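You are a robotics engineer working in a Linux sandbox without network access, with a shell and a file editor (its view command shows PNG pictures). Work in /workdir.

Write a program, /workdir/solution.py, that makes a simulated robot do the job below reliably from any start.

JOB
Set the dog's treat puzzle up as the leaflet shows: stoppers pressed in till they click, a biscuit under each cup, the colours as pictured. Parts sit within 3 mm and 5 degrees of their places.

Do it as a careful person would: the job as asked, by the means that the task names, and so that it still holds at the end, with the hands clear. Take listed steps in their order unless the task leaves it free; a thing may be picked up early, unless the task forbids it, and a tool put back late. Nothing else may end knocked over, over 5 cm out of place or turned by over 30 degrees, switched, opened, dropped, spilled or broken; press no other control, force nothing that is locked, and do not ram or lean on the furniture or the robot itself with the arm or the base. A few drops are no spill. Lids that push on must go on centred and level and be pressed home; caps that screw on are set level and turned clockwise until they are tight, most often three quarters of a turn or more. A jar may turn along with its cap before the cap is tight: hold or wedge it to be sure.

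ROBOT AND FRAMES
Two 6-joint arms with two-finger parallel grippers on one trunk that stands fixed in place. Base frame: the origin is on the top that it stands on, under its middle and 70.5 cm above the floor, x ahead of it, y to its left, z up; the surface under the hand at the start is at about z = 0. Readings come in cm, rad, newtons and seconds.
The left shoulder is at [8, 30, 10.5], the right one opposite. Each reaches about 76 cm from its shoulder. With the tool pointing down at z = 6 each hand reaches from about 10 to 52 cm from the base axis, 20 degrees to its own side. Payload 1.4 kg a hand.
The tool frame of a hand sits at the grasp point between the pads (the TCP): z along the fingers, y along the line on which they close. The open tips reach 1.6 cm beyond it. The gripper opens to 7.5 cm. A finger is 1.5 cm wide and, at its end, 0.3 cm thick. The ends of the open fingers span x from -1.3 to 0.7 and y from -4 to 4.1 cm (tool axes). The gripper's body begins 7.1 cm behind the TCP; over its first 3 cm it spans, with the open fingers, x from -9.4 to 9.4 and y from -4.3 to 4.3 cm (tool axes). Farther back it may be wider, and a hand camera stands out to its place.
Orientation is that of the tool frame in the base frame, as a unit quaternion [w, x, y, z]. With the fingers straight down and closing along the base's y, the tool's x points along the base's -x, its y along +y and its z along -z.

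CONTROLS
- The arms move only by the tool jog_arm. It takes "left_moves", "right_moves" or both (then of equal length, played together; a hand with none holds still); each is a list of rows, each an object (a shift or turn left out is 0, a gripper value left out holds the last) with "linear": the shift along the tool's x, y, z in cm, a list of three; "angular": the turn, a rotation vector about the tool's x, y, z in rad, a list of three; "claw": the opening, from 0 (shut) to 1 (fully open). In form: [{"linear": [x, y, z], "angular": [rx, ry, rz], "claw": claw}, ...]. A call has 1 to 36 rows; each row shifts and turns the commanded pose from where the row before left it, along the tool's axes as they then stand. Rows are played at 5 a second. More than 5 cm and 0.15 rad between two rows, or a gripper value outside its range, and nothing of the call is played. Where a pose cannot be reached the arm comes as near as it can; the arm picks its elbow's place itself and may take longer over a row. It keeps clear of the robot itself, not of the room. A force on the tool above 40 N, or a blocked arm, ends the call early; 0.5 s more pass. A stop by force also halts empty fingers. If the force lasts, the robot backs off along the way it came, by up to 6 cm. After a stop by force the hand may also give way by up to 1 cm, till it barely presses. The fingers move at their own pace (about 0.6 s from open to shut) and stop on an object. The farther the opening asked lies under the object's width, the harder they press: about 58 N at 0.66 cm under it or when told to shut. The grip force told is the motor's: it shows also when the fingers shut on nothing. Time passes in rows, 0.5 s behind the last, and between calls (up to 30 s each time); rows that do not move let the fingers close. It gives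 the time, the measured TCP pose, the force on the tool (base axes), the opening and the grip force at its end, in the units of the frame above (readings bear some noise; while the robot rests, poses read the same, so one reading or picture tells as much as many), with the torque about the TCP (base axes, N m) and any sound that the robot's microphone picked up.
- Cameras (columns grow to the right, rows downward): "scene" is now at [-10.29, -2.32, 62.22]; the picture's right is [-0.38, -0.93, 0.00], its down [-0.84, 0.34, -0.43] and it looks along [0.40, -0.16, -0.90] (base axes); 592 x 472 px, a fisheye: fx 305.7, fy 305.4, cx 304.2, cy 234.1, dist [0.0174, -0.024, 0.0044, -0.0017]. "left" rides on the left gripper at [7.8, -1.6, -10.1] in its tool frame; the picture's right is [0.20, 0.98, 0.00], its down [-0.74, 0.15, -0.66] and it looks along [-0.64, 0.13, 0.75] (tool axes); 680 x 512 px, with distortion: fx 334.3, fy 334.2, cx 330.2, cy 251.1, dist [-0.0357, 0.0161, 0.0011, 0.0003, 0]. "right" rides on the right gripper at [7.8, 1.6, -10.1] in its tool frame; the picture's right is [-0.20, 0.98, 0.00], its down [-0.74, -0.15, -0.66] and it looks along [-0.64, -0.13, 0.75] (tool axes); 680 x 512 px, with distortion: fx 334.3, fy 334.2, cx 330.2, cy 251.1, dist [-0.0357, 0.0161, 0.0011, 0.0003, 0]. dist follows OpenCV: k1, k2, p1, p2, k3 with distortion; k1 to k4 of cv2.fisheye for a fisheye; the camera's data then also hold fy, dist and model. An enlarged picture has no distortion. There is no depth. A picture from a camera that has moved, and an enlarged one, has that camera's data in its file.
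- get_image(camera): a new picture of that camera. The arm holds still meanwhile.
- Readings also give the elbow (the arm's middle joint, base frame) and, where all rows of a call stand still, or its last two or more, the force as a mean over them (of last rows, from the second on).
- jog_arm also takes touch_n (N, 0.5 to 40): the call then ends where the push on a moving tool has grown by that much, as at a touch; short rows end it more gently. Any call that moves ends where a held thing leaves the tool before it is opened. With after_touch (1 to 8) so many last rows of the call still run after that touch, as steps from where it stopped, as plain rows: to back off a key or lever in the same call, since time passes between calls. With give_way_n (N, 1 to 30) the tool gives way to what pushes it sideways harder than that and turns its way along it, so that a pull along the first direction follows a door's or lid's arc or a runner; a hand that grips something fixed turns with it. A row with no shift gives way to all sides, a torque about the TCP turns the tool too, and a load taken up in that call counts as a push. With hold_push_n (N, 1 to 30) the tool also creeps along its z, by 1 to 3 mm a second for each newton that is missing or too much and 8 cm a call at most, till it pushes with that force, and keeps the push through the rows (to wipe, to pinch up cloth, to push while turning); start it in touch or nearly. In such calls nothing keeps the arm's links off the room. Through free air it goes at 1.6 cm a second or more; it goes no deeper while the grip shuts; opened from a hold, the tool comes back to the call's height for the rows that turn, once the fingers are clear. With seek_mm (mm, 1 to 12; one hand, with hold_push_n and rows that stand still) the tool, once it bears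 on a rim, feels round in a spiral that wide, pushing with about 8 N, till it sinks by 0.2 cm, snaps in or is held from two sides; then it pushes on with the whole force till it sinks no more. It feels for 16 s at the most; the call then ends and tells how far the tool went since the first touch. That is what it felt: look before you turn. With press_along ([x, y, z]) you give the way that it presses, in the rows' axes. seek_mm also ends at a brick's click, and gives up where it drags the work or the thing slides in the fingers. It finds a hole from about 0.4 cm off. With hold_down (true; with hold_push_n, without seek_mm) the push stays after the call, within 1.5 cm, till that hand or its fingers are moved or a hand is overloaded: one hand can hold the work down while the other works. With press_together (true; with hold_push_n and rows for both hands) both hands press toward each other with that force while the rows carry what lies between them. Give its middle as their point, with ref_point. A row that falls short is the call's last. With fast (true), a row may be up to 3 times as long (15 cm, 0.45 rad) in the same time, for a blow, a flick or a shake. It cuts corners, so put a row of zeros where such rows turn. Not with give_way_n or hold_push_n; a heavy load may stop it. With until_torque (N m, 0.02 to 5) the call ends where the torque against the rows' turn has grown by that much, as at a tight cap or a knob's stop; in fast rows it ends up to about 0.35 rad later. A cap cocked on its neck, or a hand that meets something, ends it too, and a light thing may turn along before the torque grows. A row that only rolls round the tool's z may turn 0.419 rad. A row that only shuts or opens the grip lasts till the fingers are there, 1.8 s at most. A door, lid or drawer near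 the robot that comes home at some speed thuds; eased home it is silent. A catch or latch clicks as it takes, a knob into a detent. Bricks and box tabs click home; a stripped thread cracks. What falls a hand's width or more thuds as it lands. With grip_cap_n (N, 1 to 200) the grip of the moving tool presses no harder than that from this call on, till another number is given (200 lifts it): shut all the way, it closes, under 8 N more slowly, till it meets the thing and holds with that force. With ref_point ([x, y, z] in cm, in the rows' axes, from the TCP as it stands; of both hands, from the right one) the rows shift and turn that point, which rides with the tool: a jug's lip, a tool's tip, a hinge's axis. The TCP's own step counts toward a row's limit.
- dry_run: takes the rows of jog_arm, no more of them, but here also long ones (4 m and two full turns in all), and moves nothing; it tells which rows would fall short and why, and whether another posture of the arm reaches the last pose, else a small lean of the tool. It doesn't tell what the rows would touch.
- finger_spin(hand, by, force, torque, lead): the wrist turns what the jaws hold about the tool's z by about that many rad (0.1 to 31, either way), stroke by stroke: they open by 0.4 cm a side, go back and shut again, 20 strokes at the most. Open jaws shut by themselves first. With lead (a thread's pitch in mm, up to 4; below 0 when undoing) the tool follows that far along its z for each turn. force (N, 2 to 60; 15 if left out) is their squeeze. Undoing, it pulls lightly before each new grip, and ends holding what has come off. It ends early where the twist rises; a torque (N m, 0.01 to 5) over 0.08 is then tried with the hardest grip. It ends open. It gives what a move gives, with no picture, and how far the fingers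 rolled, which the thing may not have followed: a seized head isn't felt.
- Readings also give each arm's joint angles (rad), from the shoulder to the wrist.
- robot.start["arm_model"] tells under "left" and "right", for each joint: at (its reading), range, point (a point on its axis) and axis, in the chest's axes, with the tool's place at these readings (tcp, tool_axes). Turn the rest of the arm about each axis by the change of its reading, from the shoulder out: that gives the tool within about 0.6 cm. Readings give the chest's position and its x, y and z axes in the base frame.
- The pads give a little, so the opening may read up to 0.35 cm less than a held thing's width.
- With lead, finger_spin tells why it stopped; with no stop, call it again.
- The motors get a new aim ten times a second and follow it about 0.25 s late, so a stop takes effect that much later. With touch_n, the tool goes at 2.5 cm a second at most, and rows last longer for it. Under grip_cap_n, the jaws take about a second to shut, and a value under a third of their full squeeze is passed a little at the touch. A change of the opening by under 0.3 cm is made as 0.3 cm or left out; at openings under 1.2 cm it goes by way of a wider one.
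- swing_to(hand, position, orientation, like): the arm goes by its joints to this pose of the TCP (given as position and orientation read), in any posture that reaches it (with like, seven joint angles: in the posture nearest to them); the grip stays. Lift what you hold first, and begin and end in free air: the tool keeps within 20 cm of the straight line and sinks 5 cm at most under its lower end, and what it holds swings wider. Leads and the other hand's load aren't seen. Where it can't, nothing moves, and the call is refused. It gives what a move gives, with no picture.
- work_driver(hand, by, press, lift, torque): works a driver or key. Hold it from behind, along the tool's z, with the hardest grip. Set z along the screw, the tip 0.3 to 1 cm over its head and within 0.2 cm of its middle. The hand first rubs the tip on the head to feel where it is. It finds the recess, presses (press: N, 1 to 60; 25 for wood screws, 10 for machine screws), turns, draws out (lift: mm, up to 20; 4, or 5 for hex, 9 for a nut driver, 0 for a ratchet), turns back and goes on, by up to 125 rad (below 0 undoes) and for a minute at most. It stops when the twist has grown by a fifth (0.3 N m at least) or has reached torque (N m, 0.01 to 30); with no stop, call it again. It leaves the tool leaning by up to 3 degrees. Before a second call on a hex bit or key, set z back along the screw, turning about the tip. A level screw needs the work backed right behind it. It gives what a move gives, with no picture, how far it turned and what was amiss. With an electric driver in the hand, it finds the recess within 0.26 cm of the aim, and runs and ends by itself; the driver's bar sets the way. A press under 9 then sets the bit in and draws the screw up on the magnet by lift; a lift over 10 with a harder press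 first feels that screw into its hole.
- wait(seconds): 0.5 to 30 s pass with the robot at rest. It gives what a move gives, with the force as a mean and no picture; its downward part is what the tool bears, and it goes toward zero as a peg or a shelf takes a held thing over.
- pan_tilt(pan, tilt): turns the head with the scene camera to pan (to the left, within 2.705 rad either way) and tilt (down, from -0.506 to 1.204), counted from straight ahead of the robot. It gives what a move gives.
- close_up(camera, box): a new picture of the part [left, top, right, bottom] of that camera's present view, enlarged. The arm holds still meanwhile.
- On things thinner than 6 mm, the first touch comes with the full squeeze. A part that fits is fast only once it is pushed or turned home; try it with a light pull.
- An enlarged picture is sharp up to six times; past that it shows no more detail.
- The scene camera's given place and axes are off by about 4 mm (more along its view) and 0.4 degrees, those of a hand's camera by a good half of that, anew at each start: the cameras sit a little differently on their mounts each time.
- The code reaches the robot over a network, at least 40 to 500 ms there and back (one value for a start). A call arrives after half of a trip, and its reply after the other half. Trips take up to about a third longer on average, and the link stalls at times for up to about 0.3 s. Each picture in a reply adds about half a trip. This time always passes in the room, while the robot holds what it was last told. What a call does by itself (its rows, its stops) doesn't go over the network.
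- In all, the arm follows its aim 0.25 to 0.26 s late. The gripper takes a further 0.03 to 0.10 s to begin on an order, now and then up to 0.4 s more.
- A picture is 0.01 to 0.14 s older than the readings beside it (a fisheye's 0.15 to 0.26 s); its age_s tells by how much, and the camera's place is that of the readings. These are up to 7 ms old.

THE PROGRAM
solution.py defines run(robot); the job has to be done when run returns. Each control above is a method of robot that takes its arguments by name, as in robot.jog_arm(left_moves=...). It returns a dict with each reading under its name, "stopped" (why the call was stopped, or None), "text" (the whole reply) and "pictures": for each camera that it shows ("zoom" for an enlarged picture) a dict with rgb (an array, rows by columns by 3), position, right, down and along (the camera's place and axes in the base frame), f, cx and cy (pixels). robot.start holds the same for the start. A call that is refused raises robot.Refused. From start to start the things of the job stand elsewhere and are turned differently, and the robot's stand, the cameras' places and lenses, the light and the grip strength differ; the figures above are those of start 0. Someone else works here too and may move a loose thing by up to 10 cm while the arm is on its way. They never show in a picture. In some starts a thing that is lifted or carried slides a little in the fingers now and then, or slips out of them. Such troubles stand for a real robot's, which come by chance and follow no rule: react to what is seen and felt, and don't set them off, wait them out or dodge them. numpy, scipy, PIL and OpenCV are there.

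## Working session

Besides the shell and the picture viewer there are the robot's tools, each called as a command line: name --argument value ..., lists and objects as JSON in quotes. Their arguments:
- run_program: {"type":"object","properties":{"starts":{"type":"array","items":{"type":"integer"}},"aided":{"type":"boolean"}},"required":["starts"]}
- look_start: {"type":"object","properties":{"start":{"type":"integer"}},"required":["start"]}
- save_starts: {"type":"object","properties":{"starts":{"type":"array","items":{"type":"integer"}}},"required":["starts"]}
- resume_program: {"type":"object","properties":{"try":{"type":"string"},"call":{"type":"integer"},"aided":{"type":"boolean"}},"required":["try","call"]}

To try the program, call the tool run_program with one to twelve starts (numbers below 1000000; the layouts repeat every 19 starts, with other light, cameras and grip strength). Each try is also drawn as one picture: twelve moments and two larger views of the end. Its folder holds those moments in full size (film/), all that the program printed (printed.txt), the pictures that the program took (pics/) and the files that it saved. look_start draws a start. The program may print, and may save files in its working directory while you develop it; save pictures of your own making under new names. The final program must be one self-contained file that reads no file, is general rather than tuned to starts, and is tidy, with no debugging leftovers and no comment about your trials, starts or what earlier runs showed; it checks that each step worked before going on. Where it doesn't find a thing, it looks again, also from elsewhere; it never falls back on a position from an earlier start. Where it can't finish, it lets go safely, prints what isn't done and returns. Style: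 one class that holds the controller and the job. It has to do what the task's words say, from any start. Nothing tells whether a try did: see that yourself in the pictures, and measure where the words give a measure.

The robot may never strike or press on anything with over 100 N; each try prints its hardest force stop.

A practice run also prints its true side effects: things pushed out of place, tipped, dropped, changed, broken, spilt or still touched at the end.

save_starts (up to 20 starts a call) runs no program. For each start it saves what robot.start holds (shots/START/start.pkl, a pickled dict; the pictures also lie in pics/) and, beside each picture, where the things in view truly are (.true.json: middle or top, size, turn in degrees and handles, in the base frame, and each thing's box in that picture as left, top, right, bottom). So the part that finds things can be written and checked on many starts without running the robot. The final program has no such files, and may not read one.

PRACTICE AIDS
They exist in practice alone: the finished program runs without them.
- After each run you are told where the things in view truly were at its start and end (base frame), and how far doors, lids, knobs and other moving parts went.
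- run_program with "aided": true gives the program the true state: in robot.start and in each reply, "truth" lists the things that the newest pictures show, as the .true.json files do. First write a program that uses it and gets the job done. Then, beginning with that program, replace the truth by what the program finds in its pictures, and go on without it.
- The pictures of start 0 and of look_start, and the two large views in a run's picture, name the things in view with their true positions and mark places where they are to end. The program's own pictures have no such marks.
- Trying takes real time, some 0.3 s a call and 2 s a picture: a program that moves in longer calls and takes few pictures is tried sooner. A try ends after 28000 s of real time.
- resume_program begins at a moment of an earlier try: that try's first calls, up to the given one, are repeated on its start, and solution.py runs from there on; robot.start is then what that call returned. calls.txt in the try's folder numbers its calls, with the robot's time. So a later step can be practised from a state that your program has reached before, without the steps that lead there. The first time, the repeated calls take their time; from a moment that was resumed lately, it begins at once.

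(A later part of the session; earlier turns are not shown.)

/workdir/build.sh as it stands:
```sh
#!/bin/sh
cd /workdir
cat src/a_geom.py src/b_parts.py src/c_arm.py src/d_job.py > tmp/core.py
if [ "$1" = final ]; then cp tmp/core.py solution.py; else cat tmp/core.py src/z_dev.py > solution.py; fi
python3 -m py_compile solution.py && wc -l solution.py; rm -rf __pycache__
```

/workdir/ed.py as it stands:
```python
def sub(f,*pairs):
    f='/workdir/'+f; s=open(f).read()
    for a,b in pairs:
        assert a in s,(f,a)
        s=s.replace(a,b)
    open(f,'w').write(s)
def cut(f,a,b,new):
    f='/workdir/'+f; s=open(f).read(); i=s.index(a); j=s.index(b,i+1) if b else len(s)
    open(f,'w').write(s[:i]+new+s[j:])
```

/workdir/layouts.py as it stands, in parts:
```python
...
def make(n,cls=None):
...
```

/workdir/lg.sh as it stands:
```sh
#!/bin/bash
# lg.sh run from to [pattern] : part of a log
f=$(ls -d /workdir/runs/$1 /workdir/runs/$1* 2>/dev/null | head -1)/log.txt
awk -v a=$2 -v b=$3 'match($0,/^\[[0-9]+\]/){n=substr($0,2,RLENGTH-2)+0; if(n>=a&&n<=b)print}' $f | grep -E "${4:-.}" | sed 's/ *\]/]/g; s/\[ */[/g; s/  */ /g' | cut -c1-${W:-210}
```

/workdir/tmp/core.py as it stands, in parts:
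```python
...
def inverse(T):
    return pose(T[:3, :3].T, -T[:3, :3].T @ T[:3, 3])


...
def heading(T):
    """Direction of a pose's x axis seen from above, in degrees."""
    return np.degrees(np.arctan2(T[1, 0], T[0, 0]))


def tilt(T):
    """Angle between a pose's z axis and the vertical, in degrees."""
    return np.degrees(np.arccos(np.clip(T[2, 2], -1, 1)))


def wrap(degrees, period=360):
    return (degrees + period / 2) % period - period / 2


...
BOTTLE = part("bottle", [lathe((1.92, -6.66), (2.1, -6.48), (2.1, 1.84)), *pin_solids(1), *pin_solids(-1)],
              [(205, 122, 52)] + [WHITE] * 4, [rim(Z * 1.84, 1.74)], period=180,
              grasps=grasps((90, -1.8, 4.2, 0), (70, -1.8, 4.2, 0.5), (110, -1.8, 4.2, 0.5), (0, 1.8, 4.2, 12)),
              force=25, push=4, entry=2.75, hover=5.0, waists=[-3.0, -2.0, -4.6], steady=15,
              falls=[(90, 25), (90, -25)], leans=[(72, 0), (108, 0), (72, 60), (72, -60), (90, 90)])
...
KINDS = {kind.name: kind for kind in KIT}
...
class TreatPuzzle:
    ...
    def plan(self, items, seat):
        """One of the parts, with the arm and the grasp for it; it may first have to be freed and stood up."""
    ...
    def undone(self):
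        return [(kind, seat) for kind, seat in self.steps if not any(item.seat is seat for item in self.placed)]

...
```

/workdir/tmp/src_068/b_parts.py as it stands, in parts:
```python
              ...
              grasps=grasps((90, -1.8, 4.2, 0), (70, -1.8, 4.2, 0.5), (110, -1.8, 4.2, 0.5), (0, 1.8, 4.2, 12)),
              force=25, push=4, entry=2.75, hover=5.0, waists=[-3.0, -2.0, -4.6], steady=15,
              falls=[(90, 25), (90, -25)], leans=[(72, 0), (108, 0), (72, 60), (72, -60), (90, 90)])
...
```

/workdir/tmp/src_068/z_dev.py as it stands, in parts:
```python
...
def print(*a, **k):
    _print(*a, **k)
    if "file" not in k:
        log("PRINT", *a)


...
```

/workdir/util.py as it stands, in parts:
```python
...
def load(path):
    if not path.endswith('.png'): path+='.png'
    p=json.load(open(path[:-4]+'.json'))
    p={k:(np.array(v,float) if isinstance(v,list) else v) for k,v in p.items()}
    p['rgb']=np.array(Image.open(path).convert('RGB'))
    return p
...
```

```bash
cd /workdir && sed -n 420,801p src/d_job.py
```

```text
        return ((q[4] - np.pi / 2) / 0.6) ** 2 + q[5] ** 2 + max(0, -tool[1, 3] * arm.side - 16)

    def best_turn(self, arm, kind, T, grasp, opening, lift, obstacles, strict=True):
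        """The cost and the turn, of those that leave a part at T as it is, that suit the arm best."""
        hand, options = gripper(grasp.width + opening, arm.side), []
        for yaw in range(0, 360, kind.period):
            twist = turn(Z * yaw * DEG)
            tool = T @ twist @ grasp.T
            cost = self.strain(arm, tool, lift, 0.1 if strict else 0.04)
            if kind is STOPPER and T[2, 3] > 10:
                cost += 6 * (tool[:3, 1] @ self.board.T[:3, 1]) ** 2
            options.append((cost, twist))
        best = np.inf, None
        for cost, twist in sorted(options, key=lambda option: option[0]):
            if cost < best[0]:
                room = clearance([(hand, T @ twist @ grasp.T)], obstacles + ROBOT, 2)
                if room > (0.25 if strict else -0.2):
                    best = min(best, (cost + 3 * (2 - room) ** 2, twist), key=lambda option: option[0])
        return best

    def free_spots(self, item):
        """The level places, with their costs, at which a part could be set down."""
        spots, others = table_places((14, 47), (-53, 41), 0, 3), self.things(item) + ROBOT + BOUNDS
        for _, T in self.trays:
            spots[(np.abs(carry(inverse(T), spots)[:, :2]) < (11, 15)).all(1), 2] = TRAY_FLOOR
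        spots = spots[(np.abs(carry(inverse(self.board.T), spots)[:, :2]) > BOARD_SIZE).any(1)]
        rooms = [clearance([(PROBE, shift(*spot))], others, 6) for spot in spots]
        return [(distance(item.T, shift(*spot)) / 15 - room, spot) for room, spot in zip(rooms, spots) if room > 0.5]

    def task_for(self, item, seat, margin=0.1):
        """What a plan goes by: the things round a part, the margin to them, free spots, and grasps that can seat it."""
        kind, goal, finishes = item.kind, self.board.T @ seat, []
        for arm, grasp in product(self.arms, kind.grasps):
            cost, _ = self.best_turn(arm, kind, goal, grasp, 0.8, kind.hover, self.things(item, self.board))
            finishes.append(SimpleNamespace(arm=arm, grasp=grasp, cost=cost + grasp.cost + self.whim()))
        return SimpleNamespace(kind=kind, others=self.things(item), margin=margin, finishes=cheapest(finishes),
                               spots=lru_cache(lambda: self.free_spots(item)))

    def plan_direct(self, task, T):
        """The arm and the grasp, if any, with which a standing part can both be taken and be put in its seat."""
        least, best = np.inf, None
        for finish in task.finishes if tilt(T) < 25 else ():
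            if finish.cost < least:
                cost, twist = self.best_turn(finish.arm, task.kind, T, finish.grasp, OPENING, 1, task.others)
                if finish.cost + cost < least:
                    grasp = SimpleNamespace(T=twist @ finish.grasp.T, width=finish.grasp.width, opening=OPENING,
                                            direct=True)
                    least, best = finish.cost + cost, (finish.arm, grasp)
        return best

    def can_take(self, arm, task, T, grasp):
        tool = T @ grasp.T
        shut, wide = (gripper(grasp.width + opening, arm.side) for opening in (0.4, grasp.opening))
        back = self.standoff(task.kind, T, tool)
        return (self.strain(arm, tool, 1, 0.08) < 12 and distance(tool_at(arm, solve(arm, back)), back) < 0.3
                and clearance([(shut, tool), (wide, tool)], [(task.kind, T)]) > 0.05
                and clearance([(wide, tool), (wide, back)], task.others + ROBOT) > task.margin
                and clearance([(gripper(grasp.width + grasp.opening, None), tool)], ROBOT) > 2.8 + task.margin
                and hidden_by_others(carry(T, task.kind.points), (back @ arm.mount)[:3, 3], task.others).mean() < 0.6)

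    def landings(self, arm, task, grasp, release):
        """The places, handiest first, at which an arm can let go of a part in this way."""
        hand, places = gripper(grasp.width + 1, arm.side), []
        for (cost, spot), yaw in product(task.spots(), range(-100, 101, 25)):
            away = np.linalg.norm((spot - arm.points[0])[:2])
            place = level(spot, bearing(arm, spot) + yaw - heading(release.T @ grasp.T) - 180)
            if 15 < away < 45:
                places.append(SimpleNamespace(T=place, cost=cost + abs(away - 28) / 4 + self.chance.uniform(0, 3)))
        for place in cheapest(places)[:250]:
            tool = place.T @ release.T @ grasp.T
            bodies = [(task.kind, place.T @ release.rest), (hand, tool), (hand, tool @ shift(z=-4))]
            if self.strain(arm, tool, 2, 0.08) < 12 and clearance(bodies, task.others + ROBOT + BOUNDS, 1) > 0.9:
                yield place.T

    def plan_landing(self, arm, task, grasp, detours):
        """The poses, if any, in which to let go of a part and in which it then rests, with so many detours to go.

        With more than one to go, it is enough that the part gets into the open.
        """
        for release in releases(task.kind, grasp, arm.side):
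            for place in islice(self.landings(arm, task, grasp, release), 8 if detours else 15 * release.stands):
                if detours > 1 or self.plan_way(task, place @ release.rest, detours):
                    return place @ release.T, place @ release.rest
        return None

    def plan_way(self, task, T, detours):
        """The arm and the grasp, if any, by which a part gets to its seat if it is set down so often on the way."""
        if not detours:
            return self.plan_direct(task, T)
        options = []
        for arm in self.arms:
            for grasp in holds_on(task.kind, T, arm.side):
                for release in releases(task.kind, grasp, arm.side)[:1]:
                    if detours > 1 or release.stands:
                        cost = grasp.cost + release.cost + abs(arm.points[0, 1] - T[1, 3]) / 30 + self.whim() / 2
                        options.append(SimpleNamespace(arm=arm, grasp=grasp, cost=cost))
        ways = ((way.arm, way.grasp) for way in cheapest(options) if self.can_take(way.arm, task, T, way.grasp))
        return next((way for way in islice(ways, 4) if self.plan_landing(way[0], task, way[1], detours - 1)), None)

    def plan(self, items, seat):
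        """One of the parts, with the arm and the grasp for it; it may first have to be freed and stood up."""
        items = sorted(items, key=lambda item: (not item.fallen, distance(item.T, self.board.T @ seat)))
        for margin, item in product((0.1, -0.1, -0.3), items):
            task = self.task_for(item, seat, margin)
            for detours in range(4):
                way = self.plan_way(task, item.T, detours)
                if way:
                    return item, *way
        raise RuntimeError(f"neither arm can take the {items[0].kind.name}")

    # ------------------------------------------------------------ handling

    @staticmethod
    def standoff(kind, T, tool):
        """The pose, drawn back along the fingers, at which their tips are well above the part."""
        top = carry(T, kind.points)[:, 2].max()
        return tool @ shift(z=-(top + 4.5 - tool[2, 3]) / max(-tool[2, 2], 0.75))

    def approach(self, kind, seat):
        """Brings a hand over a loose part, and follows the part if someone has moved it."""
        for _ in range(5):
            items = [item for item in self.loose if item.kind is kind]
            if not items:
                break
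            item, arm, grasp = self.plan(items, seat)
            self.use(arm)
            self.travel(arm, self.standoff(kind, item.T, item.T @ grasp.T), grasp.width + grasp.opening)
            planned, view = item.T, self.look(arm)
            if not self.track(view, item, 1.2, rounds=3):
                self.forget(item)
                self.doubts.append(item)
                self.collect([view], item.fallen, round_about(carry(planned, kind.middle), 13))
                if len(items) > sum(other.kind is kind for other in self.loose):
                    break
            elif distance(planned, item.T) < 2 and angle(planned, item.T) < 12:
                return arm, item, grasp
        raise RuntimeError(f"no {kind.name} is to be seen where one was expected")

    def close_on(self, arm, kind, width):
        """Shuts the fingers on a part.

        A grip that shuts all the way overshoots its cap. So the fingers take only one short, slow step onto a
        brittle part, each time from a start that lets them get a millimetre farther, till they feel it.
        """
        if kind.force:
            self.set_gap(arm, 0, grip_cap_n=kind.force)
            return
        reached = width + 0.1
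        for _ in range(7):
            rows = [row for spare in (1.1, 0.3) for row in ({"claw": (reached + spare) / 7.5}, {})]
            self.jog(arm, rows + [{}], grip_cap_n=NO_CAP)
            self.set_gap(arm, arm.gap - 0.28, grip_cap_n=4)
            if arm.squeeze > FELT:
                return
            reached = arm.gap

    def take(self, arm, item, grasp):
        kind = item.kind
        self.move(arm, self.standoff(kind, item.T, item.T @ grasp.T), 0.5)
        self.move(arm, item.T @ grasp.T @ shift(z=-1.8), 0.5, touch_n=12)
        view, others = self.look(arm), self.things(item)
        result = fit_resting(view, kind, item.T, others, 0.5)
        if result.sight > 0.4 and clarity(view, kind, result.T, others) > SEEN and distance(item.T, result.T) < 1:
            item.T = result.T
        elif not item.fallen:
            raise RuntimeError(f"the {kind.name} has moved")
        self.move(arm, item.T @ grasp.T, 0.15, touch_n=10)
        self.close_on(arm, kind, grasp.width)
        if abs(arm.gap - grasp.width) > 0.6 or arm.squeeze < HELD:
            self.doubts.append(item)
            raise RuntimeError(f"the fingers missed the {kind.name}")
        self.forget(item)
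        grip = inverse(tool_at(arm)) @ item.T
        item.taken = item.grip = shift(y=-carry(grip, carry(grasp.T, PAD))[1]) @ grip
        item.width, arm.held = grasp.width, item
        self.move(arm, shift(z=3) @ tool_at(arm), 1.0, pace=1.0)
        self.measure_held(arm, self.look(arm))

    def let_go(self, arm, opening):
        width, arm.held, self.clicked = arm.held.width, None, False
        self.set_gap(arm, width + opening)

    def landing(self, arm):
        """The poses in which the held part is to be let go and will rest; at worst where it was taken from."""
        item = arm.held
        task, grasp = self.task_for(item, self.undone()[0][1]), SimpleNamespace(T=inverse(item.grip), width=item.width)
        landings = (self.plan_landing(arm, task, grasp, detours) for detours in range(3))
        return next(filter(None, landings), (item.T, item.T))

    def set_down(self, arm):
        """Sets the held part down at a free spot, standing if the grip allows it."""
        item = arm.held
        goal, rest = self.landing(arm)
        self.travel(arm, shift(z=2 + slack(item)) @ goal @ inverse(item.grip))
        with suppress(RuntimeError):
            self.measure_held(arm, self.look(arm))
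        self.bring(arm, goal, 1.2, touch_n=10)
        self.move(arm, shift(z=-0.35) @ goal @ inverse(item.grip), 0.25, pace=0.5, touch_n=6)
        self.let_go(arm, 1.0)
        self.set_gap(arm, item.width + OPENING)
        self.move(arm, tool_at(arm) @ shift(z=-4), 1.5)
        self.loose.append(SimpleNamespace(kind=item.kind, T=rest, fallen=True, views=[]))
        self.drop = arm, goal[:3, 3]

    def measure(self, arm, seat):
        """The poses of the held part and of its seat, from one picture."""
        view = self.look(arm)
        held = self.measure_held(arm, view)
        return held, self.measure_seat(view, arm.held.kind, seat, [(arm.held.kind, held)])

    def bring(self, arm, goal, height, **options):
        """Moves the held part, in one go, to a height straight above a pose."""
        return self.move(arm, shift(z=height) @ goal @ inverse(arm.held.grip), np.inf, **options)

    @staticmethod
    def offset(arm, goal):
        """How far the held part is beside a pose and above it."""
        x, y, z = (tool_at(arm) @ arm.held.grip - goal)[:3, 3]
        return np.hypot(x, y), z

    def align(self, arm, seat):
        """Brings the held part just above its seat and returns the seat's pose.

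        Coming down in small steps keeps the joints' friction on one side, so that corrections take effect.
        """
        entry = arm.held.kind.entry
        for _ in range(5):
            held, goal = self.measure(arm, seat)
            beside, above = self.offset(arm, goal)
            if beside < 0.4 and above < entry + 1.5 and angle(held, goal) < 2:
                break
            self.bring(arm, goal, entry + 1.0)
        for _ in range(8):
            beside, above = self.offset(arm, goal)
            if beside < 0.08 and above < entry + 0.55:
                break
            self.bring(arm, goal, max(above - 0.5, min(above, entry + 0.35), entry + 0.15))
        return goal

    def press(self, arm, goal):
        """Pushes the held part ever harder till it is home or clicks, and takes the push off again.

        The uprights lean over under the least sideways force, so the push has to be truly vertical.
        """
        def is_home(margin):
            return self.clicked if kind is STOPPER else self.offset(arm, goal)[1] < margin

        kind, force, self.clicked = arm.held.kind, 0, False
        path = glide(arm, arm.q, goal @ inverse(arm.held.grip), 0.4)
        rest, step = path[-1], yielding(arm, path[-1], goal[:3, 3])
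        reply = self.jog(arm, rows_along(arm, path), **({} if kind is STOPPER else {"touch_n": 6}))
        while force < kind.push and not is_home(0.15) and not reply["stopped"]:
            reply = self.jog(arm, rows_along(arm, [rest + step * (force + more) for more in range(5)]))
            force += 4
        home = is_home(0.5 if kind is BISCUIT else 0.27)
        if force:
            self.jog(arm, rows_along(arm, [rest + step * less for less in range(force, -1, -2)]))
        return home or is_home(0.15)

    def lower(self, arm, seat):
        """Lowers the held part into its seat and tells whether it has gone home."""
        goal = self.align(arm, seat)
        if self.press(arm, goal):
            return True
        self.move(arm, shift(z=arm.held.kind.entry + 1.2 - self.offset(arm, goal)[1]) @ tool_at(arm), 0.5)
        return False

    def put(self, arm, seat):
        """Carries the held part to its seat, puts it in and checks that it stays there.

        A stopper comes in from the front, so that it cannot fall behind the uprights, out of the hands' reach.
        """
        item, kind, goal = arm.held, arm.held.kind, self.board.T @ seat
        grasp = SimpleNamespace(T=inverse(item.grip), width=item.width)
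        _, twist = self.best_turn(arm, kind, goal, grasp, 0.8, kind.hover, self.things(self.board), False)
        if twist is None:
            raise RuntimeError(f"the {kind.name} has turned in the fingers")
        lead = shift(x=-7 * (kind is STOPPER), z=kind.hover)
        self.travel(arm, lead @ goal @ twist @ grasp.T, descend=False)
        view = self.look(arm)
        held = self.measure_held(arm, view)
        if in_sight(view, carry(self.board.T, BOARD.points), [(kind, held)]).mean() > 0.15:
            goal = self.measure_seat(view, kind, seat, [(kind, held)], 1.2)
        self.travel(arm, shift(z=kind.hover) @ goal @ twist @ inverse(item.grip))
        if not any(self.lower(arm, seat @ twist @ shift(x=aside)) for aside in (0, 0, 0.2, -0.2, 0)):
            raise RuntimeError(f"the {kind.name} does not go in")
        self.placed.append(SimpleNamespace(kind=kind, seat=seat, hangs=seat))
        self.drop = arm, goal[:3, 3]
        self.let_go(arm, 0.8)
        self.move(arm, self.standoff(kind, self.board.T @ seat, tool_at(arm)), 1.5)
        if self.misplaced(self.look(arm), self.placed[-1]):
            raise RuntimeError(f"the {kind.name} may not have stayed in its place")

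    # ------------------------------------------------------------ the steps

    def prepare(self):
        """Reads the leaflet, finds everything and calibrates the arms."""
        for arm in self.arms:
            self.rise(arm)
        self.find_board()
        cups = self.read_leaflet()
        self.steps = [(UPRIGHT, seat) for seat in MORTISES] + [(BOTTLE, seat) for seat in CRADLES]
        self.steps += [(STOPPER, seat @ MOUTH) for seat in CRADLES] + [(BISCUIT, seat) for seat in HOLLOWS[::-1]]
        self.steps += list(zip(cups, WELLS))[::-1]
        self.survey(False)
        for _ in range(3):
            before = self.board.T
            try:
                for arm in self.arms:
                    self.calibrate(arm)
            except RuntimeError as setback:
                print(f"Setback: {setback}")
                before = None
            self.find_board()
            if before is not None and distance(before, self.board.T) < 0.3 and angle(before, self.board.T) < 1:
                self.hunt(False, [])
                self.sure = True
                return
        raise RuntimeError("the arms could not be calibrated")

    def undone(self):
        return [(kind, seat) for kind, seat in self.steps if not any(item.seat is seat for item in self.placed)]

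    def clear_hands(self):
        for arm in self.arms:
            if arm.held:
                self.set_down(arm)
            elif not arm.parked:
                self.set_gap(arm, arm.gap + 1)
                self.rise(arm)
        self.use(None)

    def recover(self):
        """Gets the hands clear and finds everything anew."""
        self.clear_hands()
        self.inspect()
        self.hunt(True, self.survey(True))
        self.sure = True

    def advance(self):
        """Does the next step or, where its part cannot be taken straight to its seat, makes a detour with it."""
        kind, seat = self.undone()[0]
        arm, item, grasp = self.approach(kind, seat)
        self.take(arm, item, grasp)
        if grasp.direct:
            self.put(arm, seat)
            self.setbacks, self.doubts, self.drop = 0, [], None
        else:
            self.set_down(arm)

    def build(self):
        self.prepare()
        for _ in range(len(self.steps) + 5 * PATIENCE):
            try:
                if not self.sure:
                    self.recover()
                elif not self.undone():
                    self.inspect()
                if not self.undone():
                    return
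                self.advance()
            except (RuntimeError, self.robot.Refused) as setback:
                print(f"Setback: {setback}")
                self.sure = False
                self.setbacks += 1
                if self.setbacks == PATIENCE:
                    break
        raise RuntimeError("too many setbacks")

    def run(self):
        try:
            self.build()
            print("The puzzle is set up.")
        except (RuntimeError, self.robot.Refused) as reason:
            with suppress(RuntimeError, self.robot.Refused):
                self.clear_hands()
            names = [kind.name for kind, _ in self.undone()] if self.steps else ["all parts"]
            print(f"Given up: {reason}. Not in place: {', '.join(names) or 'nothing that is known'}.")


def run(robot):
    TreatPuzzle(robot).run()
```

```bash
cd /workdir && cat resume.py && python3 resume.py 068_start3 | tail -5; grep -n "def holds_on" -A40 src/c_arm.py; grep -n "def releases" -A30 src/c_arm.py; ls tmp/*.py
```

```text
"""resume.py RUN CALL : builds solution.py with the state of that moment"""
import sys,glob,pickle,zlib,base64,os
run=sorted(glob.glob(f'/workdir/runs/{sys.argv[1]}') or glob.glob(f'/workdir/runs/{sys.argv[1]}*'))[-1]
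S=pickle.load(open(run+'/states.pkl','rb'))
if len(sys.argv)<3: print({k:len(s['placed']) for k,s in S.items()}); sys.exit()
os.system('/workdir/build.sh')
b=base64.b64encode(zlib.compress(pickle.dumps(S[int(sys.argv[2])]))).decode()
open('/workdir/solution.py','a').write(f'\nimport zlib,base64\nRESUME=pickle.loads(zlib.decompress(base64.b64decode("{b}")))\n')
print(os.path.basename(run))
{34: 0, 58: 1, 79: 2, 102: 3, 115: 3, 131: 3, 161: 4, 175: 4, 185: 4, 195: 4, 205: 4, 215: 4, 225: 4, 235: 4, 245: 4}
38:def holds_on(kind, T, side):
39-    """Ways to take a part however it lies: with the pads nearly level, at any lean that the table allows."""
40-    yaws = np.degrees(np.arctan2(T[2, 1], T[2, 0])) + np.array([0, 180, 15, 195, -15, 165])
41-    if abs(T[2, 2]) > 0.95:
42-        yaws = range(0, 360, 90 if kind is UPRIGHT else 20)
43-    elif kind is UPRIGHT:
44-        yaws = [yaw - wrap(yaw, 90) * (abs(wrap(yaw, 90)) < 20) for yaw in yaws[:2]]
45-    for yaw, opening in product(yaws, (OPENING, 1.2)):
46-        width = np.abs([np.sin(yaw * DEG), np.cos(yaw * DEG)]) @ (4, 1.6) if kind is UPRIGHT else kind.grasps[0].width
47-        hand = gripper(width + opening, side)
48-        for height, lean in product(kind.waists, range(-180, 180, 5)):
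49-            tool = T @ tool_pose(Z * height, yaw, lean) @ shift(*-PAD)
50-            if abs(tool[2, 1]) < 0.4 and tool[2, 2] < -0.6:
51-                lift, spare = headroom(hand, tool, lowest(kind, T))
52-                if lift < 0.6 and spare > 0.9:
53-                    cost = 2 / spare + 2 * lift + 8 * abs(tool[2, 1]) + 5 * (OPENING - opening)
54-                    yield SimpleNamespace(T=inverse(T) @ shift(z=lift) @ tool, width=width, opening=opening,
55-                                          direct=False, cost=cost + abs(height - kind.waists[0]) / 2)
56-
57-
58-def releases(kind, grasp, side):
59-    """For each way to rest over the origin, the best pose in which to let go of a held part; the best first.
60-
61-    The part is turned about the line between the pads, best so far that it comes to stand.
62-    """
63-    hand, across, found = gripper(grasp.width + 1, side), pads_on(inverse(grasp.T))[:3, 1], []
64-    for over in {0, *(sign * over for over, _ in kind.falls for sign in (1, -1) if sign * over > -180)}:
65-        most, options = kind.steady if over == 0 else 15 * (kind is STOPPER), []
66-        for off in range(-most, most + 1, 5):
67-            T = resting(kind, turn(across * (over + off) * DEG))
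68-            lift, spare = headroom(hand, T @ grasp.T, 0)
69-            lift += max(0, 0.9 - spare)
70-            if (T @ grasp.T)[2, 2] < -0.4 and lift < (3 if kind is STOPPER else 0.45):
71-                cost = abs(over) / 6 + 3 * (off / (most + 1)) ** 2 + 2 / max(spare, 0.9) + 4 * lift
72-                options.append(SimpleNamespace(cost=cost, T=shift(z=lift) @ T, stands=over == 0,
73-                                               rest=resting(kind, turn(across * over * DEG))))
74-        found += cheapest(options)[:1]
75-    return cheapest(found)
76-
77-
78-def make_arm(start, name):
58:def releases(kind, grasp, side):
59-    """For each way to rest over the origin, the best pose in which to let go of a held part; the best first.
60-
61-    The part is turned about the line between the pads, best so far that it comes to stand.
62-    """
63-    hand, across, found = gripper(grasp.width + 1, side), pads_on(inverse(grasp.T))[:3, 1], []
64-    for over in {0, *(sign * over for over, _ in kind.falls for sign in (1, -1) if sign * over > -180)}:
65-        most, options = kind.steady if over == 0 else 15 * (kind is STOPPER), []
66-        for off in range(-most, most + 1, 5):
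67-            T = resting(kind, turn(across * (over + off) * DEG))
68-            lift, spare = headroom(hand, T @ grasp.T, 0)
69-            lift += max(0, 0.9 - spare)
70-            if (T @ grasp.T)[2, 2] < -0.4 and lift < (3 if kind is STOPPER else 0.45):
71-                cost = abs(over) / 6 + 3 * (off / (most + 1)) ** 2 + 2 / max(spare, 0.9) + 4 * lift
72-                options.append(SimpleNamespace(cost=cost, T=shift(z=lift) @ T, stands=over == 0,
73-                                               rest=resting(kind, turn(across * over * DEG))))
74-        found += cheapest(options)[:1]
75-    return cheapest(found)
76-
77-
78-def make_arm(start, name):
79-    model = start["arm_model"][name]
80-    chest = from_axes(start["chest axes"], start["chest position"])
81-    moving = np.linalg.norm(model["axis"], axis=1) > 0.5
82-    axes = unit(np.array(model["axis"])[moving]) @ chest[:3, :3].T
83-    points = carry(chest, np.array(model["point"])[moving])
84-    at = np.array(model["at"])[moving]
85-    arm = SimpleNamespace(name=name, side=1 if name == "left" else -1, moving=moving, axes=axes, points=points, at=at,
86-                          limits=np.array(model["range"])[moving].T, offsets=np.zeros(6), base=np.zeros(3), q=at,
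87-                          home=chest @ from_axes(model["tool_axes"], model["tcp"]), held=None, parked=False)
88-    arm.read_mount = arm.mount = inverse(read_tool(start, name)) @ make_view(start["pictures"][name]).T
tmp/bis_head.py
tmp/clean.py
tmp/core.py
tmp/ds1.py
tmp/ds2.py
tmp/e1.py
tmp/e2.py
tmp/e3.py
tmp/e4.py
tmp/e5.py
tmp/e6.py
tmp/e7.py
tmp/ev.py
tmp/ev2.py
tmp/f1.py
tmp/f2.py
tmp/f3.py
tmp/f4.py
tmp/feat.py
tmp/gal.py
tmp/k1.py
tmp/k2.py
tmp/k3.py
tmp/lad.py
tmp/lad2.py
tmp/mc.py
tmp/mc2.py
tmp/mont.py
tmp/p1.py
tmp/p2.py
tmp/p3.py
tmp/prof.py
tmp/r1.py
tmp/r2.py
tmp/r3.py
tmp/r4.py
tmp/r5.py
tmp/r6.py
tmp/r7.py
tmp/raw.py
tmp/scatter.py
tmp/t1.py
tmp/t10.py
tmp/t11.py
tmp/t12.py
tmp/t13.py
tmp/t14.py
tmp/t2.py
tmp/t20.py
tmp/t21.py
tmp/t22.py
tmp/t23.py
tmp/t24.py
tmp/t25.py
tmp/t3.py
tmp/t30.py
tmp/t4.py
tmp/t5.py
tmp/t6.py
tmp/t7.py
tmp/t8.py
tmp/t9.py
```

```bash
cd /workdir && cat src/z_dev.py
```

```text
# ======== development only
import pickle, time, traceback
from PIL import Image
np.set_printoptions(precision=2, suppress=True, linewidth=200)
LOG = open("log.txt", "w")
STATE = SimpleNamespace(calls=0, fits=[], rgb={}, t=0.0, quiet=False, pics=[], draw={}, replies=[], results=[], truth=None)


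def log(*a):
    print(f"[{STATE.calls}]", *a, file=LOG, flush=True)


def D6(d):
    return np.r_[d[:3], np.degrees(d[3:])]


class Proxy:
    def __init__(self, robot):
        self._r, self.start, self.Refused = robot, robot.start, robot.Refused

    def __getattr__(self, name):
        def call(**kw):
            STATE.calls += 1
            r = getattr(self._r, name)(**kw)
            STATE.replies.append((STATE.calls, name, kw, {k: v for k, v in r.items() if k not in ("pictures", "text")}))
            if r.get("pictures") and "truth" in r and STATE.truth:
                log("TRUTH", [(t["name"], t["centre"]) for t in r["truth"] if STATE.truth in t["name"]])
            if r.get("pictures"):
                STATE.pics.append(STATE.calls)
            if name == "jog_arm":
                h = "left" if "left_moves" in kw else "right"
                extra = [l for l in r["text"].split("\n") if not l.startswith(("left_", "right_", "time_s", "chest", "head", "left joints", "right joints"))]
                log("jog", h, len(kw[h + "_moves"]), {k: v for k, v in kw.items() if "moves" not in k and k != "press_along"}, "t", r["time_s"], "P", r[h + "_position"], "F", r[h + "_ft_force"], "gap", r[h + "_finger_gap"], r[h + "_gripper_force"], *[e[:100 if e.startswith("stopped") else 300] for e in extra], *["KEY:" + k[:30] for k in r if not k.startswith(("left", "right", "chest", "head", "time")) and k not in ("text", "stopped", "pictures")])
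            return r
        return call


_make_view, _fit = make_view, fit


def make_view(picture):
    v = _make_view(picture)
    v.n = STATE.calls
    v.pic = {k: x for k, x in picture.items() if k != "rgb"}
    return v


def fit(view, part, guess, spread, reach, others=(), starts=None, pivot=None, tries=1):
    r = _fit(view, part, guess, spread, reach, others, starts, pivot, tries)
    STATE.results = STATE.results[-3:] + [r]
    views, start = [view], starts[0] if starts and len(starts) < 5 else None
    name = getattr(part, "name", "fingers")
    if not STATE.quiet:
        r.share = clarity(view, part, r.T, others)
        if r.share > 0.6 or pivot is not None or tries == 5: log("  fit", name, "clear %.2f score %.2f sight %.2f" % (r.share, r.score, r.sight), "col %.2f" % (colour_match(views[0], part, r.T, others) if part.colours else 0), "at", r.T[:3, 3], "yaw %.1f tilt %.1f" % (heading(r.T), tilt(r.T)), "d", D6(difference(guess if start is None else start, r.T)))
        for v in views:
            s, o, _ = visible_edges(part, r.T, v.T[:3, 3])
            k = in_sight(v, carry(r.T, s[:, :3]), others); s, o = s[k], o[k]
            STATE.draw.setdefault(v.n, []).append((project(v, carry(r.T, s[:, :3])).astype(np.float32), o, r.share))
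        STATE.fits.append(dict(views=[(v.n, v.T, [(float(h.solids[2].corners[:, 1].min() * 2), T) for h, T in v.hiders]) for v in views], part=name, nsolids=len(part.solids), starts=starts, tries=tries, guess=guess, spread=spread, reach=reach, start=start, pivot=pivot, T=r.T, share=r.share,
                               others=[(getattr(k, "name", None), T) for k, T in others]))
    return r


def mark(v, item, others):
    s, o, _ = visible_edges(item.kind, item.T, v.T[:3, 3])
    k = in_sight(v, carry(item.T, s[:, :3]), others); s, o = s[k], o[k]
    if len(s) > 3:
        share = clarity(v, item.kind, item.T, others)
        STATE.draw.setdefault(v.n, []).append((project(v, carry(item.T, s[:, :3])).astype(np.float32), o, share))
        log("  seen", item.kind.name, "in", v.n, "clear %.2f col %.2f" % (share, colour_match(v, item.kind, item.T, others)), carry(item.T, item.kind.middle), "yaw %.0f tilt %.0f" % (heading(item.T), tilt(item.T)))


STATES, RESUME, DROPS, STOP_AT, RANDOM_DROPS = {}, None, {}, 99, 0


class Dev(TreatPuzzle):
    def prepare(self):
        if not RESUME:
            return super().prepare()
        s = RESUME
        for arm, a in zip(self.arms, s["arms"]):
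            vars(arm).update(a)
        self.note(self.first)
        self.head_mount = s["head"]
        self.board, self.leaflet = SimpleNamespace(kind=BOARD, T=s["board"]), SimpleNamespace(kind=LEAFLET, T=s["leaflet"])
        self.steps = [(KINDS[n], seat) for n, seat in s["steps"]]
        self.loose = [SimpleNamespace(kind=KINDS[n], T=T, fallen=f, views=[]) for n, T, f in s["loose"]]
        self.placed = [SimpleNamespace(kind=self.steps[i][0], seat=self.steps[i][1], hangs=h) for i, h in s["placed"]]
        self.trays = [((RIM_WITH_RACK, RIM)[i], T) for i, T in s["trays"]]
        self.sure, self.setbacks = s["sure"], s["tries"]
        self.drop = s["drop"] and (self.arms[s["drop"][0]], *s["drop"][1:])

    def save(self, tries):
        start = dict(self.robot.start)
        start["pictures"] = {k: {**p, "rgb": np.zeros_like(p["rgb"])} for k, p in start["pictures"].items()}
        start.pop("truth", None)
        STATE.start = getattr(STATE, "start", start)
        STATES[STATE.calls] = dict(
            calls=STATE.calls, start=STATE.start, head=self.head_mount, board=self.board.T, leaflet=self.leaflet.T,
            arms=[dict(offsets=a.offsets, base=a.base, mount=a.mount, parked=a.parked) for a in self.arms],
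            steps=[(k.name, s) for k, s in self.steps], loose=[(i.kind.name, i.T, i.fallen) for i in self.loose],
            trays=[(0 if k is RIM_WITH_RACK else 1, T) for k, T in self.trays], sure=self.sure, tries=tries,
            drop=self.drop and (int(self.drop[0] is self.arms[1]), *self.drop[1:]),
            placed=[(next(n for n, (k, s) in enumerate(self.steps) if k is i.kind and s is i.seat), i.hangs) for i in self.placed])

    def advance(self):
        self.save(0)
        kind, seat = self.undone()[0]
        if len(self.placed) >= STOP_AT:
            raise KeyError("stop here")
        log("STEP", kind.name, seat[:3, 3], "setbacks", self.setbacks)
        super().advance()

    def recover(self):
        if not any(a.held for a in self.arms):
            self.save(self.setbacks)
        log("RECOVER")
        super().recover()
        self.report()

    def report(self):
        log("KNOWN missing", dict(self.missing()), "trays", [(T[:2, 3], round(heading(T))) for k, T in self.trays])
        for i in self.loose:
            if i.fallen:
                log("KNOWN", i.kind.name, carry(i.T, i.kind.middle), "axis", i.T[:3, 2])

    def survey(self, fallen):
        t = time.time()
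        views = super().survey(fallen)
        log("SURVEY %.0fs" % (time.time() - t), dict(self.missing()), [(k is RIM, T[:2, 3], round(heading(T))) for k, T in self.trays])
        return views

    def put(self, arm, seat):
        n = len(self.placed)
        if DROPS.get(n):
            share, z, spin = DROPS[n].pop(0)
            item, kind, goal = arm.held, arm.held.kind, self.board.T @ seat
            grasp = SimpleNamespace(T=inverse(item.grip), width=item.width)
            _, twist = self.best_turn(arm, kind, goal, grasp, 0.8, kind.hover, [], False)
            up, across, down = self.route(arm, solve(arm, shift(x=-7 * (kind is STOPPER), z=kind.hover) @ goal @ twist @ grasp.T), gripper(arm.gap, arm.side))
            path = up + across[:1 + int(len(across) * share)]
            path += glide(arm, path[-1], shift(z=z) @ tool_at(arm, path[-1]) @ turn(Y * -spin * DEG), margin=0.1)
            self.jog(arm, rows_along(arm, path))
            T = tool_at(arm) @ item.grip
            log("DROP", kind.name, carry(T, kind.middle), "low %.1f tilt %.0f" % (lowest(kind, T), tilt(T)))
            self.set_gap(arm, 7.5)
        super().put(arm, seat)

    def misplaced(self, view, item):
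        n = len(STATE.fits)
        r = super().misplaced(view, item)
        snug, free = STATE.results[-2:]
        log("CONFIRM", item.kind.name, D6(difference(STATE.fits[-1]["guess"], free.T)), "MISPLACED" if r else "", "snug %.2f sight %.2f gain %.2f" % (snug.share, snug.sight, free.score - snug.score))
        return r

    def offset(self, arm, goal):
        o = super().offset(arm, goal)
        if o != getattr(STATE, "o", None):
            log("  OFFSET %.2f %.2f" % o, D6(difference(goal, tool_at(arm) @ arm.held.grip)))
        STATE.o = o
        return o

    def measure_held(self, arm, view):
        STATE.quiet, taken = True, arm.held.taken
        try:
            T = super().measure_held(arm, view)
        finally:
            STATE.quiet = False
            fit_held(view, arm.held.kind, tool_at(arm), [arm.held.grip], self.things())
        if arm.held.taken is not taken:
            D = inverse(taken) @ arm.held.taken
            log("SLID", arm.held.kind.name, D[:3, 3], np.degrees(rotvec(D)))
        return T

    def calibrate(self, arm):
        super().calibrate(arm)
        log("calibrated", arm.name, np.degrees(arm.offsets), arm.base, (inverse(arm.read_mount) @ arm.mount)[:3, 3])

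    def spot(self, *a, **k):
        was, STATE.quiet = STATE.quiet, True
        try:
            return super().spot(*a, **k)
        finally:
            STATE.quiet = was

    def collect(self, views, *a, **k):
        was, STATE.quiet, n = STATE.quiet, True, len(self.loose)
        try:
            unsure = super().collect(views, *a, **k)
        finally:
            STATE.quiet = was
        for item in self.loose[n:]:
            log("  ADOPT", item.kind.name, "cost %.2f" % item.cost, carry(item.T, item.kind.middle), "tilt %.0f" % tilt(item.T))
            for v in views:
                mark(v, item, self.things(item))
        for item in cheapest(unsure)[:2]:
            if self.missing()[item.kind.name]:
                log("  UNSURE", item.kind.name, "cost %.2f" % item.cost, carry(item.T, item.kind.middle), "tilt %.0f" % tilt(item.T))
        return unsure

    def track(self, view, item, *a, **k):
        was, STATE.quiet = STATE.quiet, True
        try:
            r = super().track(view, item, *a, **k)
        finally:
            STATE.quiet = was
        if r or item.fallen:
            mark(view, item, self.things(item))
        return r

    def plan(self, items, seat):
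        t = time.time()
        item, arm, grasp = super().plan(items, seat)
        T = item.T @ grasp.T
        log("PLAN", "" if grasp.direct else "DETOUR", item.kind.name, item.T[:3, 3], arm.name, "yaw %.0f lean %.0f" % (wrap(heading(T) + 180), 180 - tilt(T)), "%.1fs" % (time.time() - t))
        return item, arm, grasp

    def set_down(self, arm):
        log("SET DOWN", arm.held.kind.name)
        super().set_down(arm)
        log("SET DOWN at", self.drop[1], "rest tilt %.0f" % tilt(self.loose[-1].T))

    def measure(self, arm, seat):
        held, goal = super().measure(arm, seat)
        log("MEASURE", arm.held.kind.name, "off", D6(difference(goal, held)), "grip", D6(difference(arm.held.taken, arm.held.grip)))
        return held, goal


_print = print


def print(*a, **k):
    _print(*a, **k)
    if "file" not in k:
        log("PRINT", *a)


def run(robot):
    t = time.time()
    try:
        proxy = Proxy(robot)
        if RESUME:
            proxy.start = RESUME["start"]
            STATE.calls = RESUME["calls"]
        if RANDOM_DROPS and not RESUME:
            rng = np.random.default_rng(int(robot.start["pictures"]["scene"]["rgb"].sum()) + RANDOM_DROPS)
            for group in ([0, 1, 2, 3, 4], [5, 6], [7, 8, 9], [10, 11, 12]):
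                DROPS[int(rng.choice(group))] = [(float(rng.uniform(0.05, 0.85)), 0, float(rng.uniform(-5, 15)))]
            log("DROPS", DROPS)
        job = Dev(proxy)
        job.first = robot.start
        job.run()
    except Exception:
        log(traceback.format_exc())
        print(traceback.format_exc()[-200:])
    finally:
        print("calls", STATE.calls, "real %.0f s, cpu %.0f s" % (time.time() - t, time.process_time()))
        pickle.dump((STATE.fits, STATE.draw, STATE.pics), open("fits.pkl", "wb"))
        pickle.dump(STATE.replies, open("replies.pkl", "wb"))
        pickle.dump(STATES, open("states.pkl", "wb"))
```

```bash
cd /workdir && cat tmp/p2.py | head -50; W=150 ./lg.sh 068_start3 100 200 'KNOWN|PLAN|PRINT|DROP|SET DOWN' | head -30
```

```text
import sys,time; sys.path.insert(0,'/workdir')
from layouts import *
sk=C.skirt; last={}
def skirt(arm,a,b):
    p=sk(arm,a,b); last[id(p)]=(4,p); return p
C.skirt=skirt
for n in map(int,sys.argv[1:]):
    j=make(n); j.sure=True; j.missing=lambda:{}
    steps=[(C.UPRIGHT,s) for s in C.MORTISES]+[(C.BOTTLE,s) for s in C.CRADLES]+[(C.STOPPER,s@C.MOUTH) for s in C.CRADLES]+[(C.BISCUIT,s) for s in C.HOLLOWS[::-1]]+list(zip(C.CUPS,C.WELLS))[::-1]
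    o=[]
    for kind,seat in steps:
        items=[i for i in j.loose if i.kind is kind]
        if not items: o.append('-'); j.placed.append(NS(kind=kind,seat=seat)); continue
        it,arm,g=j.plan(items,seat)
        j.forget(it)
        if not g.direct: o.append(kind.name[:2]+' DETOUR')
        else:
            T=it.T@g.T; it.grip=C.inverse(g.T); arm.held=it; arm.gap=g.width; arm.q=C.solve(arm,C.shift(z=3)@T)
            c,tw=j.best_turn(arm,kind,j.board.T@seat,g,0.8,kind.hover,j.things(j.board),False)
            goal=C.solve(arm,C.shift(x=-7*(kind is C.STOPPER),z=kind.hover)@j.board.T@seat@tw@g.T); hand=C.gripper(g.width,arm.side)
            up,ac,dn=j.route(arm,goal,hand); A=np.array(ac)
            rooms=np.array([j.room(arm,C.tool_at(arm,q),hand) for q in ac])
            tl=max(C.tilt(C.tool_at(arm,q)@it.grip) for q in ac)
            rb=min(C.clearance([(C.gripper(g.width,None),C.tool_at(arm,q))],C.ROBOT,9) for q in ac+[C.solve(arm,T)])
            o.append('%s%s b%s z%.0f r%.1f t%.0f j%.2f%s'%(kind.name[:2],arm.name[0].upper(),str(last.get(id(ac),(0,))[0])[-1],C.tool_at(arm,ac[0])[2,3],rooms[:,0].min(),tl,np.abs(np.diff(A,axis=0)).max(),' ROBOT%.1f'%rb if rb<4 else ''))
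            if kind is C.STOPPER:
                arm.q=ac[-1]; up,a2,dn=j.route(arm,C.solve(arm,C.shift(z=kind.hover)@j.board.T@seat@tw@g.T),hand)
                o[-1]+=' then z%.0f r%.1f'%(C.tool_at(arm,a2[0])[2,3],min(j.room(arm,C.tool_at(arm,q),hand)[0] for q in a2))
            arm.held=None
        j.placed.append(NS(kind=kind,seat=seat))
    print(n,' | '.join(o),flush=True)
[102] PLAN bottle [26.66 -34.27 7.41] right yaw -91 lean 23 1.0s
[114] DROP bottle [35.08 -13.36 26.77] low 22.2 tilt 15
[115] PRINT Setback: the bottle has slipped out of the fingers
[131] KNOWN missing {} trays [(array([30.32, 23.16]), -3), (array([31.24, -40.57]), 0)]
[131] KNOWN bottle [36.23 -12.04 6.48] axis [-0.01 -0.01 1.]
[131] PLAN bottle [26.67 -46.7 7.35] right yaw -91 lean 23 129.5s
[161] PRINT Setback: neither arm can take the bottle
[175] KNOWN missing {} trays [(array([30.32, 23.16]), -3), (array([31.24, -40.57]), 0)]
[175] KNOWN bottle [36.17 -12. 6.83] axis [-0.02 -0. 1.]
[175] PRINT Setback: neither arm can take the bottle
[185] KNOWN missing {} trays [(array([30.32, 23.16]), -3), (array([31.24, -40.57]), 0)]
[185] KNOWN bottle [36.18 -12. 6.83] axis [-0.02 -0. 1.]
[185] PRINT Setback: neither arm can take the bottle
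[195] KNOWN missing {} trays [(array([30.32, 23.16]), -3), (array([31.24, -40.57]), 0)]
[195] KNOWN bottle [36.15 -11.99 6.84] axis [-0.02 -0. 1.]
[195] PRINT Setback: neither arm can take the bottle
```

```bash
cd /workdir && cat layouts.py | head -40; cat > tmp/w1.py <<'E'
import sys,time,pickle; sys.path.insert(0,'/workdir')
from layouts import *
S=pickle.load(open('/workdir/runs/068_start3/states.pkl','rb'))
s=S[175]
j=make(3)
for arm,a in zip(j.arms,s['arms']): vars(arm).update(a)
j.board.T=s['board']; 
j.steps=[(C.KINDS[n],seat) for n,seat in s['steps']]
j.loose=[NS(kind=C.KINDS[n],T=T,fallen=f,views=[]) for n,T,f in s['loose']]
j.placed=[NS(kind=j.steps[i][0],seat=j.steps[i][1],hangs=h) for i,h in s['placed']]
j.trays=[((C.RIM_WITH_RACK,C.RIM)[i],T) for i,T in s['trays']]
it=[i for i in j.loose if i.kind is C.BOTTLE][0]
R=C.inverse(j.board.T)@it.T
print(R[:3,3],C.heading(R),C.tilt(R))
kind,seat=j.undone()[0]
for w in ([-3.0,-2.0,-4.6,1.2],[-3,-2,-4.6,1.7]):
    C.BOTTLE.waists=w
    t=time.time()
    try:
        i,arm,g=j.plan([it],seat); T=i.T@g.T; print(w,arm.name,g.direct,g.width,g.opening,C.wrap(C.heading(T)+180),180-C.tilt(T),time.time()-t)
    except RuntimeError as e: print(w,e,time.time()-t)
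E
./build.sh final; python3 tmp/w1.py
```

```text
"""True layouts of the 19 starts, and a job object set up with them."""
import sys,glob,json,pickle; sys.path.insert(0,'/workdir')
from refit import *
from types import SimpleNamespace as NS
def truth(n):
    out=[]
    for f in glob.glob(f'/workdir/shots/{n}/pics/*.true.json'):
        for t in json.load(open(f))['things']:
            if not any(t['name']==o['name'] and t['centre']==o['centre'] for o in out): out.append(t)
    return out
def frame(t): return C.level((*t['centre'][:2],0),t['yaw']+90)
def make(n,cls=None):
    S=pickle.load(open(f'/workdir/shots/{n}/start.pkl','rb'))
    job=(cls or C.TreatPuzzle)(NS(start=S)); T=truth(n); by=lambda s:[t for t in T if t['name']==s]
    job.board=NS(kind=C.BOARD,T=frame(by('puzzle board')[0]))
    lf=by('treat puzzle leaflet'); job.leaflet=NS(kind=C.LEAFLET,T=frame(lf[0])@C.shift(-9.5,0,0)) if lf else None
    ut=by('upright tray'); tt=by('treat tray')
    if ut: U=frame(ut[0])
    else: U=frame(max(by('puzzle upright'),key=lambda t:t['centre'][1]))@C.shift(-5.2,-7.5,0)
    L=[]
    for y in 7.5,0,-7.5: L.append((C.UPRIGHT,U@C.shift(5.2,y,0.5)))
    for y in 6.2,-6.2: L.append((C.BOTTLE,U@C.shift(-4.8,y,7.06)))
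    for s,k in ('dog biscuit',[C.BISCUIT]*3),('hiding cup',[C.CUPS[0],C.CUPS[1],C.CUPS[2]]),('bottle stopper',[C.STOPPER]*2):
        for t,kk in zip(by(s),k): L.append((kk,C.level((*t['centre'][:2],0.4))))
    job.loose=[NS(kind=k,T=T,fallen=False,views=[]) for k,T in L]
    job.trays=[(C.RIM_WITH_RACK,U)]+([(C.RIM,frame(tt[0]))] if tt else [])
    return job
if __name__=='__main__':
    for n in range(19):
        T=truth(n); j=make(n)
        print(n,len(j.loose),j.board.T[:2,3],round(C.heading(j.board.T)),[(t['name'][:7],t['centre'][:2],t['yaw']+90) for t in T if 'tray' in t['name'] or 'leaf' in t['name']])
1786 solution.py
[ 5.74 -3.09  9.09] -53.481578455718385 1.203012195703481
[-3.0, -2.0, -4.6, 1.2] right False 4.2 2.0 87.07445613447499 1.0984148337481372 8.710650205612183
[-3, -2, -4.6, 1.7] right False 4.2 2.0 87.07445613447499 1.0984148337481372 9.110268831253052
```

```bash
cd /workdir && python3 - <<'E'
from ed import *
sub('src/b_parts.py',("waists=[-3.0, -2.0, -4.6]","waists=[-3.0, -2.0, -4.6, 1.2]"))
E
grep -n "waists=\[-3" src/b_parts.py; python3 resume.py 068_start3 175; echo "STOP_AT=5" >> solution.py; W=170 ./lg.sh 068_start4 205 240 'jog|PLAN|PRINT|SET DOWN' | tail -14;  W=150 ./lg.sh 068_start7 120 165 'KNOWN|PLAN|PRINT|DROP|SET DOWN' | head -30
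```

```text
99:              force=25, push=4, entry=2.75, hover=5.0, waists=[-3.0, -2.0, -4.6, 1.2], steady=15,
2049 solution.py
068_start3
[228] jog left 3 {} t 892.7 P [27.61, 10.83, 5.09] F [0.5, -0.1, -0.4] gap 4.19 53.3
[229] SET DOWN stopper
[230] jog left 36 {} t 906.5 P [12.47, 15.83, 11.93] F [0.2, 0.9, -0.3] gap 4.19 53.0
[231] jog left 3 {} t 907.6 P [12.35, 15.9, 9.81] F [0.7, 1.0, -0.2] gap 4.19 53.4 left hand out of reach, approached as far as the arm can: row 2 (row 2: the arm would m
[232] jog left 7 {} t 909.0 P [12.34, 15.9, 9.81] F [-0.1, -0.5, 1.1] gap 4.19 53.0 left hand out of reach, approached as far as the arm can: row 3 (row 3: the arm would 
[233] jog left 7 {} t 910.4 P [12.34, 15.9, 9.8] F [-0.8, 0.8, 0.2] gap 4.19 53.2 left hand out of reach, approached as far as the arm can: row 3 (row 3: the arm would me
[233] PRINT Setback: the left arm was stopped on its way
[233] SET DOWN stopper
[234] jog left 36 {} t 922.7 P [13.28, 15.24, 9.72] F [-0.7, 0.5, -1.3] gap 4.19 53.3
[235] jog left 3 {} t 924.1 P [13.28, 15.43, 6.04] F [1.1, 1.7, -1.1] gap 4.19 52.8
[237] jog left 2 {'touch_n': 10} t 927.3 P [13.2, 15.21, 4.16] F [-0.1, -0.4, 1.0] gap 4.19 53.3
[238] jog left 4 {'touch_n': 6} t 929.2 P [13.19, 15.29, 3.19] F [-0.4, 0.3, -0.8] gap 4.19 52.6 stopped in row 4 (left hand): the force on the tool changed by as much as
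[239] jog left 3 {} t 930.8 P [13.2, 15.37, 3.16] F [-0.5, -0.5, 0.1] gap 5.28 0.1
[240] jog left 3 {} t 932.3 P [13.24, 15.37, 3.16] F [-0.6, -0.6, 0.0] gap 6.29 0.0
[122] SET DOWN at [11.37 -43.4 2.] rest tilt 90
[122] PLAN DETOUR upright [11.37 -43.4 2.] right yaw -68 lean 30 1.2s
[132] SET DOWN upright
[140] SET DOWN at [14. -50. 0.] rest tilt 0
[140] PLAN upright [14. -50. 0.] right yaw -18 lean 22 0.7s
[142] PRINT Setback: neither arm can take the upright
[157] KNOWN missing {} trays [(array([31.11, 20.62]), 0), (array([32.09, -45.48]), 1)]
[157] KNOWN upright [14.28 -50.11 7.14] axis [0.02 0.01 1.]
[157] PLAN upright [14.16 -50.18 0.05] right yaw -18 lean 21 0.2s
```

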